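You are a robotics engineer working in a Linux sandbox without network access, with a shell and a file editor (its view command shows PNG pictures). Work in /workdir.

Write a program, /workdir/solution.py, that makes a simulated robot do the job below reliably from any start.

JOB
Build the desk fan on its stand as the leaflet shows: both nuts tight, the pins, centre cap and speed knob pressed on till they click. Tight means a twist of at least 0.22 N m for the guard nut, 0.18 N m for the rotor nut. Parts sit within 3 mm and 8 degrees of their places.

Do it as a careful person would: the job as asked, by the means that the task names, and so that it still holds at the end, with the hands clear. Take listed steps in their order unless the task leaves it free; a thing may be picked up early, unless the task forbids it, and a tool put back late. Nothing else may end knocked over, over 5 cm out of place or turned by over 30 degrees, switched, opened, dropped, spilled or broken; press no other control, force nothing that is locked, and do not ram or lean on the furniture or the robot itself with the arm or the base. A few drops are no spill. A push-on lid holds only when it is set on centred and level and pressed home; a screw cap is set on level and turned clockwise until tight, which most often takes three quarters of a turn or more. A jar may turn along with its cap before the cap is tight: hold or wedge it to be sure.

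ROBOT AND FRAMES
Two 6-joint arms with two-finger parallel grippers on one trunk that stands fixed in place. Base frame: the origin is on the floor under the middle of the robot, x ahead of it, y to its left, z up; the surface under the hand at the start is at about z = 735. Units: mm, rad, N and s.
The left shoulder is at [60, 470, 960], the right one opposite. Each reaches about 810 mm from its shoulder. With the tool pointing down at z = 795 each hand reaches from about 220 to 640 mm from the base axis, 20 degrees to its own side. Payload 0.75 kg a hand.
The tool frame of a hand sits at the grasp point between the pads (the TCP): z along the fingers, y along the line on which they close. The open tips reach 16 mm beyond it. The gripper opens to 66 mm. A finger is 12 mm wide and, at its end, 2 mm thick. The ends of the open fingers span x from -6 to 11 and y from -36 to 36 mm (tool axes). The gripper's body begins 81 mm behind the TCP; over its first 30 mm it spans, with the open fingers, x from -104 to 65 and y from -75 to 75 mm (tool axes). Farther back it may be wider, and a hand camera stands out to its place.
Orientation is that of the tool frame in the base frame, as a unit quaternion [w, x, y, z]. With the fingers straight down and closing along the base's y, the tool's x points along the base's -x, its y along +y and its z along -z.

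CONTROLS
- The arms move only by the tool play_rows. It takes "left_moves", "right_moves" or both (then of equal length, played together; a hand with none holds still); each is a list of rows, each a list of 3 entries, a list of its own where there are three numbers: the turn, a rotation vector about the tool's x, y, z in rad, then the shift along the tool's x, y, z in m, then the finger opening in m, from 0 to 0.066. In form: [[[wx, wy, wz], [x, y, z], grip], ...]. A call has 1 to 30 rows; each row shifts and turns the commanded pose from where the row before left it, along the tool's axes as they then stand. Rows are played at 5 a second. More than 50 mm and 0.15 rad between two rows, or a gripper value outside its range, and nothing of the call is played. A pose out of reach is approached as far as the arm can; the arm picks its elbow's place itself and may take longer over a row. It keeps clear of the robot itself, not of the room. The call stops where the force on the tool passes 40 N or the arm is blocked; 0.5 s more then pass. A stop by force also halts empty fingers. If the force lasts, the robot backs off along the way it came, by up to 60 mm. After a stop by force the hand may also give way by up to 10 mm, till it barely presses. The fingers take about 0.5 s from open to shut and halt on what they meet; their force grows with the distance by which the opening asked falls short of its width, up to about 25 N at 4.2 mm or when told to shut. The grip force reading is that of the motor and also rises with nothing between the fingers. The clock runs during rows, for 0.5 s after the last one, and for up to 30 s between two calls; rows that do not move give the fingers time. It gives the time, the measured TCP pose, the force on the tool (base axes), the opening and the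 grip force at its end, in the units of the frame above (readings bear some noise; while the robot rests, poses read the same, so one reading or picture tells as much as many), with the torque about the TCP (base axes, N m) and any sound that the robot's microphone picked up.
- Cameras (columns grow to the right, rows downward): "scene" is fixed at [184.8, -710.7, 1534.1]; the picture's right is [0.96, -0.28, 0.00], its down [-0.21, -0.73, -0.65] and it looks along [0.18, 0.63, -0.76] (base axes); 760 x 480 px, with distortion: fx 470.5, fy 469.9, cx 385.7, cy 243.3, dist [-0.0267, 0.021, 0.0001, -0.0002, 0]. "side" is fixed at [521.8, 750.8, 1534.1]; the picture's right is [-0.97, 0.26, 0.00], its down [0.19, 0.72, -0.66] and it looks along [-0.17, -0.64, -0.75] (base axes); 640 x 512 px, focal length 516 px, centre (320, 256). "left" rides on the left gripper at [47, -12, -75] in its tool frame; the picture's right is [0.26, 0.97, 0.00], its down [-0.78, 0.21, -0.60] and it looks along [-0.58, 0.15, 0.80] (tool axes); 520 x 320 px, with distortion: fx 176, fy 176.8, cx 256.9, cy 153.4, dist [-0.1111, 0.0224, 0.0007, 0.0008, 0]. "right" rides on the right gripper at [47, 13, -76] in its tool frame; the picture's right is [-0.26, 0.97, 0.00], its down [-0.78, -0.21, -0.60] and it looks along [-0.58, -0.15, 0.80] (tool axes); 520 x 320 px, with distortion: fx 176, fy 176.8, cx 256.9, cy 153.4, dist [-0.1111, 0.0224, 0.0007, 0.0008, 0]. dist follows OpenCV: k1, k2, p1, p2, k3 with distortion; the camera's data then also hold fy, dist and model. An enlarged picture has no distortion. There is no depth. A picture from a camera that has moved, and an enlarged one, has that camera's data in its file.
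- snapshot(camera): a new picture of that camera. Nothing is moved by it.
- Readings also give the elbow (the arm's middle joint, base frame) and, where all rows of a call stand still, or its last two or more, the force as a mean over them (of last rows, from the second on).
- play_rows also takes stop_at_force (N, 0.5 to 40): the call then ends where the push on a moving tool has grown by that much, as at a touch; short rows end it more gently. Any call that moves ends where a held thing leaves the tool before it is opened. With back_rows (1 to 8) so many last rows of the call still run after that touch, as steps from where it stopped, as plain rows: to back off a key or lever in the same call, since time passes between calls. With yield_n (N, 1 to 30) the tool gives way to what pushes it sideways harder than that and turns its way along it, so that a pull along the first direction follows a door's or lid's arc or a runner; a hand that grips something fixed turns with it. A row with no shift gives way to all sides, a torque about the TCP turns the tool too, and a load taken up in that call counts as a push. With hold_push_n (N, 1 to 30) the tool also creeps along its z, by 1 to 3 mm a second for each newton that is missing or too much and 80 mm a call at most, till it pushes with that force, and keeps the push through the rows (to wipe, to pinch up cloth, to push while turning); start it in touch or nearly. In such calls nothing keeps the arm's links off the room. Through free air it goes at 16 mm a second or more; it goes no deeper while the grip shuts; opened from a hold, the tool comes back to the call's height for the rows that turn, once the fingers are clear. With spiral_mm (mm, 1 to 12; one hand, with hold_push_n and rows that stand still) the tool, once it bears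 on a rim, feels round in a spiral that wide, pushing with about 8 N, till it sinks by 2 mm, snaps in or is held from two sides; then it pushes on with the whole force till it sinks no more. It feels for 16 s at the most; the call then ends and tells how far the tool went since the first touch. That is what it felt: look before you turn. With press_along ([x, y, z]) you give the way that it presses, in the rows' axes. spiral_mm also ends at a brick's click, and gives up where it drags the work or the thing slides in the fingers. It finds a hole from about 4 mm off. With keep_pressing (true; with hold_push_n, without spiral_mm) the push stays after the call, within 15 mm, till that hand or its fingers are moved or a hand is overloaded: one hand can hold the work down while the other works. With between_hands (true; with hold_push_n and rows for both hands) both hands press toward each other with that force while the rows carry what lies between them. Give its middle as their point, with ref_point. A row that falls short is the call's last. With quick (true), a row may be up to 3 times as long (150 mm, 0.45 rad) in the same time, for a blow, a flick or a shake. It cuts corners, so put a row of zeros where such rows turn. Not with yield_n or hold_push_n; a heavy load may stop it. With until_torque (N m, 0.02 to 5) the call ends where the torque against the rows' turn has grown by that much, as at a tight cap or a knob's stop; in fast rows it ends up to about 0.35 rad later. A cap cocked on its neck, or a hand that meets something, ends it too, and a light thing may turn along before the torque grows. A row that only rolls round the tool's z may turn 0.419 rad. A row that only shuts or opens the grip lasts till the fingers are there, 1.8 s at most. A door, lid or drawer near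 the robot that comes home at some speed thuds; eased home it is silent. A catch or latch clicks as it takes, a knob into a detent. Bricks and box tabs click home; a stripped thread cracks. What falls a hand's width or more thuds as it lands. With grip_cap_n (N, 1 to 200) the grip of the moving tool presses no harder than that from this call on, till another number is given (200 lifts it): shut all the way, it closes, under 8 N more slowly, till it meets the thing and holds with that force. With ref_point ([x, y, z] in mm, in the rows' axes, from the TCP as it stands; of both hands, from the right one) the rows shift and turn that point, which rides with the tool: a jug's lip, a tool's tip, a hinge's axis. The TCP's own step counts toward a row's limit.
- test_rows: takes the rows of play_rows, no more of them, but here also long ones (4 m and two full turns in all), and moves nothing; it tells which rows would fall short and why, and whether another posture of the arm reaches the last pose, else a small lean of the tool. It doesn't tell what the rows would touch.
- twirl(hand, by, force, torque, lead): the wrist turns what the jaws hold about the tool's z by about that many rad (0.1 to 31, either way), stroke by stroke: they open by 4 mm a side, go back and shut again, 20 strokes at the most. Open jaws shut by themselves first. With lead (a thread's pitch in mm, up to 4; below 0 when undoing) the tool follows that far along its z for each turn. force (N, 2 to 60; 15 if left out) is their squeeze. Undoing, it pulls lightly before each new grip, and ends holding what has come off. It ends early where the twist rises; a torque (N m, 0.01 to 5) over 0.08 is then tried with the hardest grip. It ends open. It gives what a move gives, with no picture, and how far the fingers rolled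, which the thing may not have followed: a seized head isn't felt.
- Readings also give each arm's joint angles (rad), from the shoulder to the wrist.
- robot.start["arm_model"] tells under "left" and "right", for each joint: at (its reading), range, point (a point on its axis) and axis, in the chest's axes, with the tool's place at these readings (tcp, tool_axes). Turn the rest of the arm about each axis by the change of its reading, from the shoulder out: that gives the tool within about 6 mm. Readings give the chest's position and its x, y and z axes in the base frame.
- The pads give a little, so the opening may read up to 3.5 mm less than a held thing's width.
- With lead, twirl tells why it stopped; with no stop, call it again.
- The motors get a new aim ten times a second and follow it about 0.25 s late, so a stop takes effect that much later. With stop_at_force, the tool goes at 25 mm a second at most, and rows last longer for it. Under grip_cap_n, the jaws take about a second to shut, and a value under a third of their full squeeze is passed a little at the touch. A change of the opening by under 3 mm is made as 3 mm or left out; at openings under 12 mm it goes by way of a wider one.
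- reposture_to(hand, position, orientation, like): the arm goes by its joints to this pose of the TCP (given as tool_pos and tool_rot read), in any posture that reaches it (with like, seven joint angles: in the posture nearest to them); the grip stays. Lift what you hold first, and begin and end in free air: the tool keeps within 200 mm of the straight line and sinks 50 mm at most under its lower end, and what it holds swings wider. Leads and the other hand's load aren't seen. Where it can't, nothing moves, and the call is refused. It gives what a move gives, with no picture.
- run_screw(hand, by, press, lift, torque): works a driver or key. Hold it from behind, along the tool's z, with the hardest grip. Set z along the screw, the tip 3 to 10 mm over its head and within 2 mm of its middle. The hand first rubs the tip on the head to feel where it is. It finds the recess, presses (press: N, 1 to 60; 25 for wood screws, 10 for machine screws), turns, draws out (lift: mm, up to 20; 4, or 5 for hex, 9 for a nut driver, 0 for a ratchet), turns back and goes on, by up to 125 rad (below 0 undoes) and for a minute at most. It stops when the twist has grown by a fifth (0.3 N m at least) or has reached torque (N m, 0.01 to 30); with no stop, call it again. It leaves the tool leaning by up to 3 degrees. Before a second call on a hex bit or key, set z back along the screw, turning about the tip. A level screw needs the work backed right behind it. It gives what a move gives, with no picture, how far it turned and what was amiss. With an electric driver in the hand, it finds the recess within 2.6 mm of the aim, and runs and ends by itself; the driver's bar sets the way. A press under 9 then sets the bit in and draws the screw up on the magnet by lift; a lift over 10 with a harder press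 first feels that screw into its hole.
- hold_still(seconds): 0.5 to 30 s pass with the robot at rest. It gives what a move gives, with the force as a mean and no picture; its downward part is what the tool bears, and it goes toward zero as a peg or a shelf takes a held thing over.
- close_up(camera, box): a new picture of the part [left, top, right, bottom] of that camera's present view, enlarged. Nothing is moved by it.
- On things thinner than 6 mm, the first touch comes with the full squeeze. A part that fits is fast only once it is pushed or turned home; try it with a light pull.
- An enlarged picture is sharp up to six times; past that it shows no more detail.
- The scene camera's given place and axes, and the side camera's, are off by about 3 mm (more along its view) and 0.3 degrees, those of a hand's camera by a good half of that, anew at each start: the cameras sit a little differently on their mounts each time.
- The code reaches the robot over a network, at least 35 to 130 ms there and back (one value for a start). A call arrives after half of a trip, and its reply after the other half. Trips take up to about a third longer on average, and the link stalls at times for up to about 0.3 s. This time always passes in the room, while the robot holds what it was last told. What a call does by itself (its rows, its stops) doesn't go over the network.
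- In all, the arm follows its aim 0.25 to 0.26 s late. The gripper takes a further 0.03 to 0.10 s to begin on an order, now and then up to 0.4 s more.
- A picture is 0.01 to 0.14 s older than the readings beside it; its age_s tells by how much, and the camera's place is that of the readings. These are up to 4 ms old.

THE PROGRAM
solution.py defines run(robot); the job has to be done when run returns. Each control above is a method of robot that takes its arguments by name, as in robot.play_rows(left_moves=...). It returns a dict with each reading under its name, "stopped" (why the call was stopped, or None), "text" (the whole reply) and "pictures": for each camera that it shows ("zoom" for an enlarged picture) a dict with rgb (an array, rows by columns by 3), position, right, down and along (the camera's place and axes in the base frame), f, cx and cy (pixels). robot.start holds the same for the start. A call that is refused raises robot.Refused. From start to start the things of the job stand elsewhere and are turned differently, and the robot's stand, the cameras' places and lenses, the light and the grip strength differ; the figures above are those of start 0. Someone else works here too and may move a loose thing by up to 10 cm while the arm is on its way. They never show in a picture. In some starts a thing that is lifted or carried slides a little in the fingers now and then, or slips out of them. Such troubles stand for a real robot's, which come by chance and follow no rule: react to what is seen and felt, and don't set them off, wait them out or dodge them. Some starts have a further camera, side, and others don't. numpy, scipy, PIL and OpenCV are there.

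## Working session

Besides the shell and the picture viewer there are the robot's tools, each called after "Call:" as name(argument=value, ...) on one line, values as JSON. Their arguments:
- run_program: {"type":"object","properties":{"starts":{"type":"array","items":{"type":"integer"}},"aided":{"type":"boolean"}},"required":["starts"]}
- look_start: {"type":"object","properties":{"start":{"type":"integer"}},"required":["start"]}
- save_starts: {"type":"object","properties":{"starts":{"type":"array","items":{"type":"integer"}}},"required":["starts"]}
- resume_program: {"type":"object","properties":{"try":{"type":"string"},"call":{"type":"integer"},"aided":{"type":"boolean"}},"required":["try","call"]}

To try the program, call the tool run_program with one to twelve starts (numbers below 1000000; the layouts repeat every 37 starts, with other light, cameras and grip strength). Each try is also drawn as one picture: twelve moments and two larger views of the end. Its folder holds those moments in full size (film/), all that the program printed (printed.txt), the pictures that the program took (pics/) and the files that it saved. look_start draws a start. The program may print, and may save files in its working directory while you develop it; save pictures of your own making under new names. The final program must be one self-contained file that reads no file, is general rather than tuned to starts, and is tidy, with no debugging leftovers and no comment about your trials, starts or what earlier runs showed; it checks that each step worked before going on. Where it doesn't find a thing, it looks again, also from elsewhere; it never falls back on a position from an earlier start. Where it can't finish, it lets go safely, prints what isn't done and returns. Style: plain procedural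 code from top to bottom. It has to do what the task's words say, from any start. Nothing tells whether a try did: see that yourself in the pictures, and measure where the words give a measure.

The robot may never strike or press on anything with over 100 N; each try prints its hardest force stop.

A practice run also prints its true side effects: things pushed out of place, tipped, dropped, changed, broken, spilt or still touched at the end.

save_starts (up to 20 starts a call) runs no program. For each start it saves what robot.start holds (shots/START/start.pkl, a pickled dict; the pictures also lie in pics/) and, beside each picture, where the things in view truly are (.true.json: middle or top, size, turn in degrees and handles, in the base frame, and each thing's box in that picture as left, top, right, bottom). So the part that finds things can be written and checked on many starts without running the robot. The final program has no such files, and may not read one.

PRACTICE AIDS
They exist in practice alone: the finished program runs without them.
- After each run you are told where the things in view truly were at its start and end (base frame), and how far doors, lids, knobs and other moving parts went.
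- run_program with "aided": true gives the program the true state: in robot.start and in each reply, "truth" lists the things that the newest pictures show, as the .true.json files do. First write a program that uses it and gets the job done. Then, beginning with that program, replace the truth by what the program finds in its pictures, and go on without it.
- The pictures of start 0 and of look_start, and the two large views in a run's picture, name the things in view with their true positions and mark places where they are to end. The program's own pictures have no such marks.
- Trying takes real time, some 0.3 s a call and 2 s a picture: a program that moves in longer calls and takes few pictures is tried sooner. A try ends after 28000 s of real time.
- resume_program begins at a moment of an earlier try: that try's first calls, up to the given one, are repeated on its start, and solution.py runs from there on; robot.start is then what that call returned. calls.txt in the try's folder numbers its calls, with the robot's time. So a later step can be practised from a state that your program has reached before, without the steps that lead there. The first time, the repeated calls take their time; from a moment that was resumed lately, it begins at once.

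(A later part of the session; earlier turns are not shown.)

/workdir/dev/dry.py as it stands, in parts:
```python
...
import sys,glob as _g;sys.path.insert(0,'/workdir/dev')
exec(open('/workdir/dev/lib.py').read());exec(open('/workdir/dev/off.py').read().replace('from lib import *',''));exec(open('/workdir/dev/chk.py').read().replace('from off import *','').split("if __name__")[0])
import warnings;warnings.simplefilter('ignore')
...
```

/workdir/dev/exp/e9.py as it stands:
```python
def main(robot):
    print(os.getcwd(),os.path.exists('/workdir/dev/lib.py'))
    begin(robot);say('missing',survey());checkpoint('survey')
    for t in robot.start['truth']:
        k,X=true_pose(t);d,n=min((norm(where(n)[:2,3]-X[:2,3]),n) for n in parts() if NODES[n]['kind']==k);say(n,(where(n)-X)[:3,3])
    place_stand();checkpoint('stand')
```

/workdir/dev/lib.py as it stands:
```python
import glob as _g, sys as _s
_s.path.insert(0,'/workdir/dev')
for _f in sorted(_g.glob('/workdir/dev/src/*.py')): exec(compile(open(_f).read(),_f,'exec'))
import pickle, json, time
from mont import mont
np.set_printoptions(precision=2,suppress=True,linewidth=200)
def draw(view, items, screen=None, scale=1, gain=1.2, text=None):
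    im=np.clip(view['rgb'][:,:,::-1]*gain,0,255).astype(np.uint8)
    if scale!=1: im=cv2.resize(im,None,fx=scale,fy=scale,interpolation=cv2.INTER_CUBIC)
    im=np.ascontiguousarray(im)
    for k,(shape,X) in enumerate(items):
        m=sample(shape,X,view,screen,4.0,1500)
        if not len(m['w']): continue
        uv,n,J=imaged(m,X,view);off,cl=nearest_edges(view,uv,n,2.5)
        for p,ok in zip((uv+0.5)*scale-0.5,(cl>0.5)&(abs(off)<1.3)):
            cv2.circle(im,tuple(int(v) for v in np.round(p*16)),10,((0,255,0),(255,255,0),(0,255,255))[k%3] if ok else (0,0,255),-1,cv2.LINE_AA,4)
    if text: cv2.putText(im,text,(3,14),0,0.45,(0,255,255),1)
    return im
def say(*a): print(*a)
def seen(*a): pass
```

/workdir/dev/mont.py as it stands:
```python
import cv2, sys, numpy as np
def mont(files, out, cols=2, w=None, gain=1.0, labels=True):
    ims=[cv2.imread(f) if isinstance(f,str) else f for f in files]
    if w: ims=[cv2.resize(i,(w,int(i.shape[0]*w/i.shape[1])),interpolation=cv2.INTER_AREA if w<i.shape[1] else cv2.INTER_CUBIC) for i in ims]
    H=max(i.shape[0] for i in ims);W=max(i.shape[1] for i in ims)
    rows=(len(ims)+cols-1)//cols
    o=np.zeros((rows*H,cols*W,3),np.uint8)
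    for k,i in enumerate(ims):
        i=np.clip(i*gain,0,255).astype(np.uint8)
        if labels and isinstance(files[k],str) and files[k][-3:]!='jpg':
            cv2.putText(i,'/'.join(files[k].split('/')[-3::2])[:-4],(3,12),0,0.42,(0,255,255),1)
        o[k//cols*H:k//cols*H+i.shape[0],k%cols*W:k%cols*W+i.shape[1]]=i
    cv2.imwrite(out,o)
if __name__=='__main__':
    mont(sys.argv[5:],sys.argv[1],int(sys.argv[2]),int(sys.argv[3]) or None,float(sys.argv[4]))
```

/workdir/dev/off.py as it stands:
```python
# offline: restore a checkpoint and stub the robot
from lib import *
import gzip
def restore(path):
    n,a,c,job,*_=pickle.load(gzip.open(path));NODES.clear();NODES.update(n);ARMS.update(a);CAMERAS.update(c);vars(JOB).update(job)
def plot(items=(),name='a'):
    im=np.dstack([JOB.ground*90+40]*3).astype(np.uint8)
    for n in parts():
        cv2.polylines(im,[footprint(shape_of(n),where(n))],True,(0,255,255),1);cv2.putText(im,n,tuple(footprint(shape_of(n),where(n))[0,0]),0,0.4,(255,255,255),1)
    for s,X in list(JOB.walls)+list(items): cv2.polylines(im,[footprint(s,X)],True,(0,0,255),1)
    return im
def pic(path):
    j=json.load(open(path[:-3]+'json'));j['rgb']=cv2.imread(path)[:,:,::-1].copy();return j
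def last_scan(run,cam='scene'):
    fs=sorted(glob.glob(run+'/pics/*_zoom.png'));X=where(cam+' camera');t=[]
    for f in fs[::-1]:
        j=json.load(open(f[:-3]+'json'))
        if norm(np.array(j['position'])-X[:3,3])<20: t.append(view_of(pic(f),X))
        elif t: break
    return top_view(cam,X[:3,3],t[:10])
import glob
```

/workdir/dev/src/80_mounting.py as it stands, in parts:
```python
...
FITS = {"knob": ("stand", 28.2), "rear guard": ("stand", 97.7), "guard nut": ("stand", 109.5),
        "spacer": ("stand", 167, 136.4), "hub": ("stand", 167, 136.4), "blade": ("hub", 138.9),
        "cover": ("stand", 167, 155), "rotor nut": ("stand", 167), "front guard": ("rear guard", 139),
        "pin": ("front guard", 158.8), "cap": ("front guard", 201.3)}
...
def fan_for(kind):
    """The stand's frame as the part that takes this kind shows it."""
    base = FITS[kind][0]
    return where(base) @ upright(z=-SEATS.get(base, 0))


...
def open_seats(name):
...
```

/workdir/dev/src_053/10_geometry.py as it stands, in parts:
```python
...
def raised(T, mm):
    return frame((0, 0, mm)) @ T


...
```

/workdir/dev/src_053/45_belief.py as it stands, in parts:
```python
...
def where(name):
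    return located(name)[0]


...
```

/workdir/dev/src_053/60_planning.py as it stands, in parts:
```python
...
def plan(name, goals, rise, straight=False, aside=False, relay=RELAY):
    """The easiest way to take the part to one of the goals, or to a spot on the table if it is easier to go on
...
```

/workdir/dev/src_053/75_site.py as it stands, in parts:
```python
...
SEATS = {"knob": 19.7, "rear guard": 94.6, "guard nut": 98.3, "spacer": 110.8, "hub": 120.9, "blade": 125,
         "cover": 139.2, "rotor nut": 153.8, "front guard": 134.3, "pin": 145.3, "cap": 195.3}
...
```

View /workdir/view/a.png

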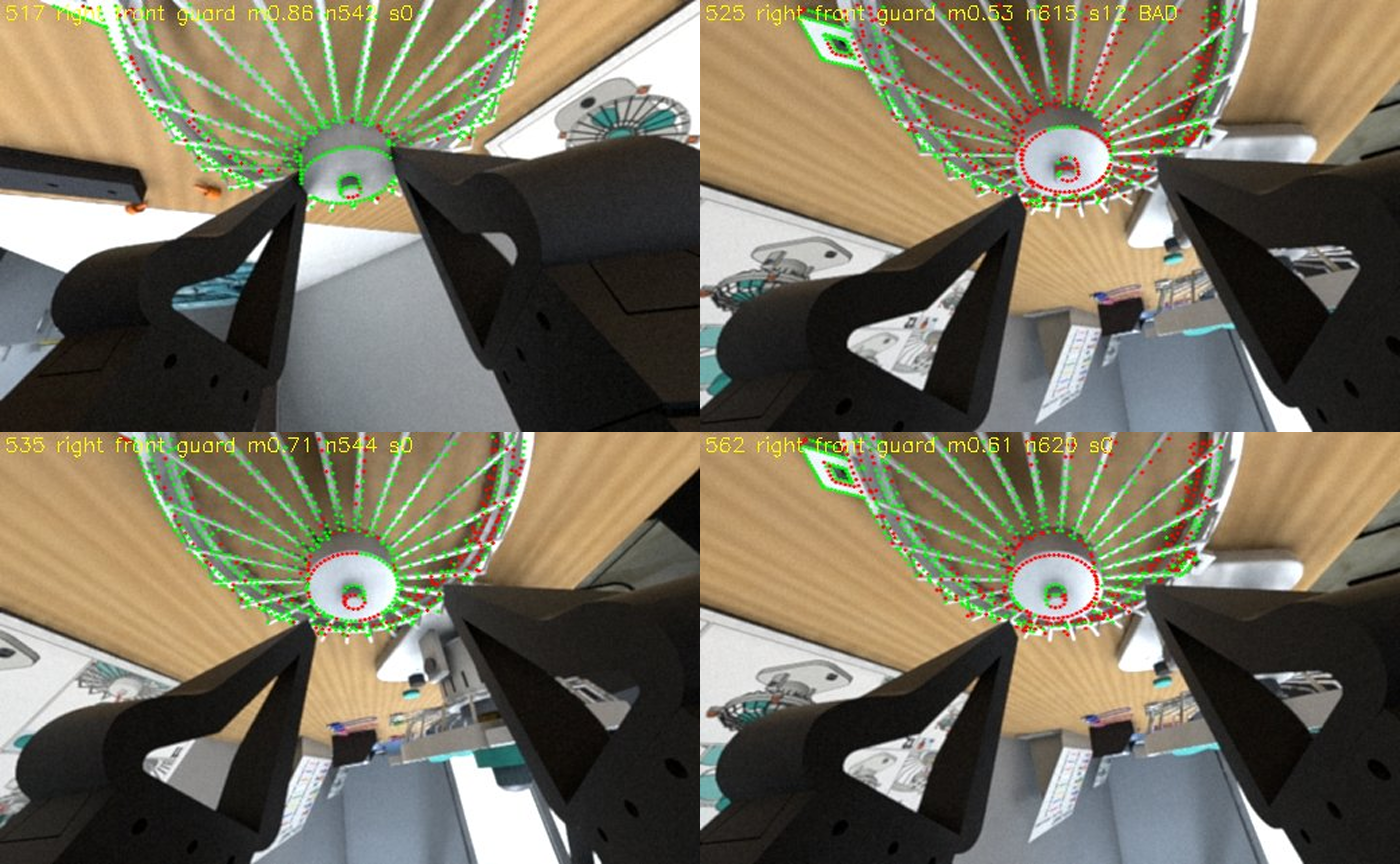

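```bash
cd /workdir; export OMP_NUM_THREADS=1; timeout 500 python - <<'E'
exec(open('/workdir/dev/lib.py').read());exec(open('/workdir/dev/off.py').read().replace('from lib import *',''))
import resource
restore('runs/054_start69/ck_pin_1.pkl.gz')
name='pin 2';kind='pin'
print(where(name)[:3,3], resource.getrusage(0).ru_maxrss/1e3)
t=time.time()
(base, gate, *_), seats = FITS[kind], open_seats(name)
way=plan(name, raised(fan_for(kind) @ seats, 4), gate - SEATS[kind] - 4 + 22)
print(way['cost'],way['final'],way['goal'][:3,3],time.time()-t, resource.getrusage(0).ru_maxrss/1e3)
E
```

```text
[ 290.68 -223.81  741.45] 111.876
3.1151419836858625 True [305.06  81.6  884.28] 13.475343227386475 991.348
```

```bash
cd /workdir; for r in 031 033 043 045 047 049 050 053 054; do dev/TT $r; done | grep -E "left the tool|not in the hand" | grep TROUBLE | cut -c1-130; echo; for r in 031 033 043 045 047 049 050 053 054; do ls -d runs/${r}_*; done | wc -l; grep -h "PLAN front guard" runs/0[345]*/log.txt | sed 's/.*tilt//' | sort | uniq -c | sort -rn | head; cat dev/src/25_parts.py | sed -n '/def front_guard/,/^$/p;/def guard/,/^$/p'
```

```text
031_start47 [rear guard] 344.2 c300 TROUBLE the rear guard is not in the hand as it should be
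033_start18 [rear guard] 254.0 c246 TROUBLE the rear guard is not in the hand as it should be
033_start18 [pin 4] 1340.2 c1551 TROUBLE the right arm was stopped: stopped in row 30 (right hand): the held thing left the tool
033_start3 [blade 2] 648.2 c719 TROUBLE the blade 2 is not in the hand as it should be
033_start3 [blade 2] 710.8 c801 TROUBLE the blade 2 is not in the hand as it should be
033_start3 [blade 2] 778.4 c877 TROUBLE the blade 2 is not in the hand as it should be
033_start7 [rear guard] 265.0 c254 TROUBLE the rear guard is not in the hand as it should be
033_start7 [front guard] 1209.2 c1359 TROUBLE the right arm was stopped: stopped in row 12 (right hand): the held thing left the t
045_start11 [spacer ] 495.4 c475 TROUBLE the left arm was stopped: stopped in row 5 (left hand): the held thing left the tool
045_start8 [rear guard] 207.5 c183 TROUBLE the left arm was stopped: stopped in row 7 (left hand): the held thing left the tool
045_start8 [front guard] 1160.0 c1196 TROUBLE the right arm was stopped: stopped in row 5 (right hand): the held thing left the to
045_start8 [front guard] 1191.7 c1231 TROUBLE the right arm was stopped: stopped in row 5 (right hand): the held thing left the to
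049_start199 [stand ] 104.6 c97 TROUBLE the right arm was stopped: stopped in row 15 (right hand): the held thing left the tool
049_start199 [front guard] 1164.2 c1138 TROUBLE the right arm was stopped: stopped in row 8 (right hand): the held thing left the 
050_start26 [front guard] 1121.0 c1185 TROUBLE the right arm was stopped: stopped in row 5 (right hand): the held thing left the t
050_start26 [front guard] 1155.7 c1222 TROUBLE the right arm was stopped: stopped in row 5 (right hand): the held thing left the t
053_start4321 [knob ] 210.1 c178 TROUBLE the knob is not in the hand as it should be
054_start109 [front guard] 1129.6 c1048 TROUBLE the right arm was stopped: stopped in row 18 (right hand): the held thing left the
054_start35 [front guard] 1208.9 c1297 TROUBLE the left arm was stopped: stopped in row 5 (left hand): the held thing left the too

99
     35  [0. 0.]
     26  [28. 28.]
     23  [38. 38.]
     18  [15. 15.]
      8  [47. 47.]
def guard_shape(centre, wire, lug_foot, lug_top):
    """The centre piece with 24 wires, each bent once, and four lugs."""
    spoke, lug = new_shape(), new_shape()
    for a, b in zip(wire, wire[1:]):
        add_tube(spoke, (a[0], 0, a[1]), (b[0], 0, b[1]), 1.06, weight=0.3)
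    add_block(lug, rectangle(91, 109.55, -8.1, 8.1, lug_foot), (0, 0, lug_top - lug_foot - 1), (0, 0, 0))
    foot, top = (rectangle(91, 109.55, -8.1, 8.1, z) for z in (lug_foot, lug_top))
    add_edges(lug, np.r_[foot[:3], top[:3], foot[1:3]], np.r_[foot[1:], top[1:], top[1:3]], 3)
    for half, z in ((3.8, lug_top), (2.82, lug_top - 1)):
        add_loop(lug, rectangle(100 - half, 100 + half, -half, half, z), 2)
    return joined((centre, np.eye(4)), (repeated(spoke, 24, 7.5 * DEG), np.eye(4)),
                  (repeated(lug, 4, PI / 4), np.eye(4)))

def front_guard_shape():
    shape = new_shape()
    add_disc(shape, 5, 17, 91.05, 86.9)
    add_disc(shape, 0.2, 5, 86, 83.4, rims=(0.5, 0), weight=0.5)
    add_loop(shape, circle(83.4, 5, 96), 0.5)
    add_disc(shape, 44.7, 60.5, 21.9, rims=(0.5, 1), weight=2)
    add_disc(shape, 60.5, 66.7, 4.85, weight=2)
    return guard_shape(shape, ((21.9, 47.9), (75.6, 38.2), (88.4, 17)), 5, 11)
```

```bash
cd /workdir; cat dev/src/25_parts.py; cat dev/src/40_kinematics.py
```

```text
# ---------------------------------------------------------------- the parts (mm; z is the fan's axis, 0 at the foot)

def stand_shape():
    stand, vent, post = new_shape(), new_shape(), new_shape()
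    arc = circle(34.1, 0, 16)
    corners = ((33.6, 30.6), (-33.6, 30.6), (-33.6, -100.6), (33.6, -100.6))
    foot = np.array([arc[(4 * k + i) % 16] + (x, y, 0) for k, (x, y) in enumerate(corners) for i in range(5)])
    add_block(stand, foot, (0, 0, 17.2), (0.5, 0, 1))
    add_disc(stand, 60, 93.7, 37.85, rims=(0, 1))
    add_block(stand, rectangle(-17.7, 17.7, -17.7, 17.7, 94.4), (0, 0, 3.3), (2, 2, 2))
    add_disc(stand, 97.7, 109.5, 16, rims=(0, 1), weight=2)
    add_disc(stand, 109.5, 118.7, 5.95, rims=(0, 0), weight=2)
    add_block(stand, rectangle(-4.2, 4.2, -4.2, 4.2, 118.7), (0, 0, 17.7), (1, 2, 1))
    add_disc(stand, 136.4, 166, 3.95, rims=(0, 0), weight=2)
    add_loop(stand, circle(3, 167, 24), 2)
    add_disc(stand, 19.2, 28.2, 2.95, y=-112.1, weight=3)
    add_loop(vent, rectangle(-1.55, 1.55, 71.5, 84.5, 38.2)[:, [2, 0, 1]])
    add_block(post, rectangle(40.7, 50.8, -13, 13, 19.2), (0, 0, 49.6), (0, 0.4, 0.4))
    add_loop(post, circle(9.3, 51.6, 24)[:, [2, 0, 1]] + (0, 0, 54.5))
    return joined((stand, np.eye(4)), (repeated(vent, 18, 10 * DEG), np.eye(4)), (repeated(post, 2), np.eye(4)))


def guard_shape(centre, wire, lug_foot, lug_top):
    """The centre piece with 24 wires, each bent once, and four lugs."""
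    spoke, lug = new_shape(), new_shape()
    for a, b in zip(wire, wire[1:]):
        add_tube(spoke, (a[0], 0, a[1]), (b[0], 0, b[1]), 1.06, weight=0.3)
    add_block(lug, rectangle(91, 109.55, -8.1, 8.1, lug_foot), (0, 0, lug_top - lug_foot - 1), (0, 0, 0))
    foot, top = (rectangle(91, 109.55, -8.1, 8.1, z) for z in (lug_foot, lug_top))
    add_edges(lug, np.r_[foot[:3], top[:3], foot[1:3]], np.r_[foot[1:], top[1:], top[1:3]], 3)
    for half, z in ((3.8, lug_top), (2.82, lug_top - 1)):
        add_loop(lug, rectangle(100 - half, 100 + half, -half, half, z), 2)
    return joined((centre, np.eye(4)), (repeated(spoke, 24, 7.5 * DEG), np.eye(4)),
                  (repeated(lug, 4, PI / 4), np.eye(4)))


def rear_guard_shape():
    shape = new_shape()
    add_disc(shape, 30.5, 44.5, 91.05, 86.9)
    add_tube(shape, (0, 0, 0), (0, 0, 3.5), 36.05, bore=23)
    add_loop(shape, circle(36.05, 3.5))
    add_loop(shape, rectangle(-18.5, 18.5, -18.5, 18.5, 3.5), 3)
    return guard_shape(shape, ((36, 2.55), (77.8, 9.55), (88.4, 30.5)), 36.5, 44.5)


def front_guard_shape():
    shape = new_shape()
    add_disc(shape, 5, 17, 91.05, 86.9)
    add_disc(shape, 0.2, 5, 86, 83.4, rims=(0.5, 0), weight=0.5)
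    add_loop(shape, circle(83.4, 5, 96), 0.5)
    add_disc(shape, 44.7, 60.5, 21.9, rims=(0.5, 1), weight=2)
    add_disc(shape, 60.5, 66.7, 4.85, weight=2)
    return guard_shape(shape, ((21.9, 47.9), (75.6, 38.2), (88.4, 17)), 5, 11)


def round_shape(r, height, bore=0.0, shoulder=1.0):
    shape = new_shape()
    add_disc(shape, 0, height, r, bore, rims=(1, shoulder))
    return shape


def turned_shape(hole, *profile):
    """A convex body of revolution with a hole in its foot, from rings (radius, height, weight). A ring of weight 0
    shows only in the outline."""
    shape = new_shape()
    add_loop(shape, circle(hole, 0, 24), 3)
    shape["body"] = np.concatenate([circle(r, z) for r, z, _ in profile])
    for r, z, weight in profile:
        add_loop(shape, circle(r, z), weight)
    for (r0, z0, _), (r1, z1, _) in zip(profile, profile[1:]):
        add_tube(shape, (0, 0, z0), (0, 0, z1), r0, r1, weight=0)
    return shape


def cover_shape():
    shape = round_shape(26.05, 15)
    add_loop(shape, circle(4.4, 15, 24), 2)
    return shape


def hub_shape():
    shape, slot = round_shape(26.05, 18, shoulder=0), new_shape()
    add_loop(shape, rectangle(-4.35, 4.35, -4.35, 4.35, 18), 2)
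    half = np.array([[13.5, 6, 18], [20.5, 6, 18], [20.5, 2.4, 18], [25.95, 2.4, 18], [25.95, 2.4, 3.9]])
    line = np.r_[half[::-1] * (1, -1, 1), half]
    add_loop(slot, line, 1.5)
    rim = circle(26.05, 18, 68)[1:17]
    add_edges(slot, rim[:-1], rim[1:], 1.5)
    return joined((shape, np.eye(4)), (repeated(slot, 4), np.eye(4)))


def blade_shape():
    """The root stands at the origin and the paddle points along x."""
    shape, paddle = new_shape(), new_shape()
    add_block(shape, rectangle(-3.2, 3.2, -5.55, 5.55, 0), (0, 0, 25.9), (2, 2, 2))
    add_block(shape, rectangle(3.2, 27.7, -1.77, 1.77, 0), (0, 0, 12.8), (0.5, 0.5, 1))
    outline = [(19.1, -17.5), (20.9, -19.9), (43.6, -27.4), (50.8, -25.8), (56.5, -19.7), (60.9, -12.4), (59.6, 6.8),
               (57.2, 11.9), (52.1, 15.5), (39.1, 17.4), (20.5, 7.3), (19.1, 5.2)]
    add_block(paddle, np.c_[outline, np.full(12, -0.56)], (0, 0, 1.12), (1, 0, 1))
    return joined((shape, np.eye(4)), (paddle, frame((0, 0, 11.1), rot((21.4 * DEG, 0, 0)))))


def pin_shape():
    """The origin is under the head and the shank points down."""
    shape = round_shape(6.45, 11.6)
    add_disc(shape, -11, 0, 2.15, rims=(0, 0))
    add_tube(shape, (0, 0, -13.5), (0, 0, -11), 0.95, 2.15)
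    add_loop(shape, circle(0.95, -13.5, 12))
    return shape


def rack_shape():
    shape = new_shape()
    add_block(shape, rectangle(-68, 68, -17.9, 17.9, 0), (0, 0, 18.5), (1e-3, 0, 0.5))
    shape["body"] = shape["edges"][:, :3]
    for x in (-51, -17, 17, 51):
        add_loop(shape, circle(2.8, 18.5, 16, x), 3)
    return shape


SHAPES = {
    "stand": stand_shape(), "knob": turned_shape(3.2, (13.1, 0, 0), (13.1, 13, 0), (12.6, 14.4, 0), (11.2, 15, 0)),
    "rear guard": rear_guard_shape(), "guard nut": round_shape(25.05, 12, 16.45), "spacer": round_shape(10, 10, 6.45),
    "hub": hub_shape(), "blade": blade_shape(), "cover": cover_shape(),
    "rotor nut": turned_shape(4.3, (14.05, 0, 0), (14.05, 15.5, 0.3), (8, 19.7, 0), (2, 21, 0)),
    "front guard": front_guard_shape(), "pin": pin_shape(), "rack": rack_shape(),
    "cap": turned_shape(5.1, (19, 0, 0), (19, 7.5, 0), (17.5, 10.3, 0.5))}
ROUND = ("knob", "guard nut", "spacer", "cover", "rotor nut", "pin", "cap")
CLICKING = ("knob", "pin", "cap")
# kind: the other ways in which it may rest after a fall, each as the direction in it that then points up
FALLEN = {"knob": ((1, 0, 0), (0, 0, -1)), "spacer": ((1, 0, 0),), "rotor nut": ((1, 0, 0), (0, 0, -1)),
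          "pin": ((0, 0, -1),),
          "blade": ((-0.11, -0.69, 0.71), (0.25, -0.97, 0), (0.48, 0.88, 0), (0.25, 0.92, -0.29), (-0.26, 0.34, -0.91))}
TIGHT = {"guard nut": 0.22, "rotor nut": 0.18}  # N m


# ---------------------------------------------------------------- the arms' geometry

HANDS = ("left", "right")
SIDE = {"left": 1, "right": -1}
SHOULDER = {hand: np.array([60.0, 470.0 * SIDE[hand], 960.0]) for hand in HANDS}
UPPER_ARM, ELBOW_SET, FOREARM, WRIST_TO_TCP = 305.94, np.arctan2(60, 300), 300.0, 200.0
TIP = np.array([3.0, 0.0, 15.0])  # where the fingers pinch, in the tool's frame
NAIL = np.array([7.0, 0.0, 16.0])  # the corner of the shut fingertips
LOWEST = np.array([-3.02, -1.78, 0.28, -3.02, 0.23, -3.02])
HIGHEST = np.array([3.02, 1.19, 3.02, 3.02, 2.12, 3.02])
SAG = np.array([0, -11, 3, 0, -2.5, 0]) / 1000  # a joint's aim less its reading, in the middle of its play
STIFFNESS = np.array([70, 250, 300, 20, 100, 5])  # N m / rad


def play_at(q):
    """How far each joint's aim may stray before friction lets it move; the shoulder's grows with its load."""
    reach = UPPER_ARM * np.sin(q[1] + ELBOW_SET) + FOREARM * np.sin(q[1] + q[2])
    return np.array([2, 1.7 + 0.026 * abs(reach), 6.4, 3, 3.6, 1.8]) / 1000


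def linkage(hand, q):
    """The tool's pose, and a point on each joint's axis with the axis' direction."""
    s = -SIDE[hand]
    base = about_z(s * q[0])
    fore = base @ about_y(q[1] + q[2])
    rolled = fore @ about_z(s * q[3])
    R = rolled @ about_y(q[4]) @ about_z(s * q[5])
    elbow = SHOULDER[hand] + UPPER_ARM * (base @ about_y(q[1] + ELBOW_SET))[:, 2]
    wrist = elbow + FOREARM * fore[:, 2]
    points = np.array([SHOULDER[hand], SHOULDER[hand], elbow, wrist, wrist, wrist])
    axes = np.array([s * base[:, 2], base[:, 1], base[:, 1], s * fore[:, 2], rolled[:, 1], s * R[:, 2]])
    return frame(wrist + WRIST_TO_TCP * R[:, 2], R), points, axes


def tool_at(hand, q):
    return linkage(hand, q)[0]


def jacobian(hand, q, point=None):
    """How each joint nudges a pose at point (the TCP if left out) that rides with the tool."""
    T, points, axes = linkage(hand, q)
    return np.r_[np.cross(axes, (T[:3, 3] if point is None else point) - points).T, axes.T]


def joints_for(hand, T):
    """The joint angles that put the tool at T, or at each of many poses; NaN where the arm is too short."""
    s = -SIDE[hand]
    x, y, z = np.moveaxis(T[..., :3, 3] - WRIST_TO_TCP * T[..., :3, 2] - SHOULDER[hand], -1, 0)
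    cos = (x * x + y * y + z * z - UPPER_ARM ** 2 - FOREARM ** 2) / (2 * UPPER_ARM * FOREARM)
    bend, turn = np.arccos(np.where(abs(cos) <= 1, cos, np.nan)), np.arctan2(y, x)
    lean = np.arctan2(np.hypot(x, y), z) - np.arctan2(FOREARM * np.sin(bend), UPPER_ARM + FOREARM * cos)
    pitch = lean + bend
    along = np.stack([np.sin(pitch) * np.cos(turn), np.sin(pitch) * np.sin(turn), np.cos(pitch)], -1)
    across = np.stack([-np.sin(turn), np.cos(turn), 0 * turn], -1)
    M = np.stack([np.cross(across, along), across, along], -2) @ T[..., :3, :3]
    return np.stack([s * turn, lean - ELBOW_SET, bend + ELBOW_SET, s * np.arctan2(M[..., 1, 2], M[..., 0, 2]),
                     np.arccos(np.clip(M[..., 2, 2], -1, 1)), s * np.arctan2(M[..., 2, 1], -M[..., 2, 0])], -1)


def pointing(p, yaw=0.0, tilt=0.0):
    """A tool pose with the fingers down; at yaw 0 they close along y, and tilt swings them toward +x."""
    return frame(p, about_z(yaw) @ about_y(PI - tilt))


def read_pose(reply, hand):
    w, x, y, z = reply[hand + "_tool_rot"]
    return frame(reply[hand + "_tool_pos"], Rotation.from_quat([x, y, z, w]).as_matrix())


def read_joints(reply, hand):
    return np.delete(np.array(reply[hand + "_joint angles"], float), 2)


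def row_between(A, B, opening):
    step = inv(A) @ B
    return [rotvec(step).tolist(), (step[:3, 3] / 1000).tolist(), float(np.clip(opening, 0, 66)) / 1000]


def finger_corners(opening, side):
    sections = ((16, -1.2, 8.4, -0.2, 2), (-20, -13.4, 15.8, 2.9, 16), (-42, -27, 26, 4.5, 24), (-81, -27, 26, 5, 24))
    return np.array([(x, side * (opening / 2 + y), z) for z, x0, x1, y0, y1 in sections
                     for x in (x0, x1) for y in (y0, y1)])


def finger_shape(opening):
    """The fingers as their own camera sees them: two solids, and the outline of their tips."""
    shape = new_shape()
    for side in (-1, 1):
        planes = np.unique(ConvexHull(finger_corners(opening, side)).equations.round(6), axis=0)
        shape["blocks"].append(planes * [1, 1, 1, -1])
        line = np.array([(15.76, 15.7, -20), (8.38, 0.22, 16.16), (-1.13, -0.3, 14.73), (-15.07, 3.44, -25)])
        line = (line + (0, opening / 2, 0)) * (1, side, 1)
        add_edges(shape, line[:-1], line[1:])
    return shape
```

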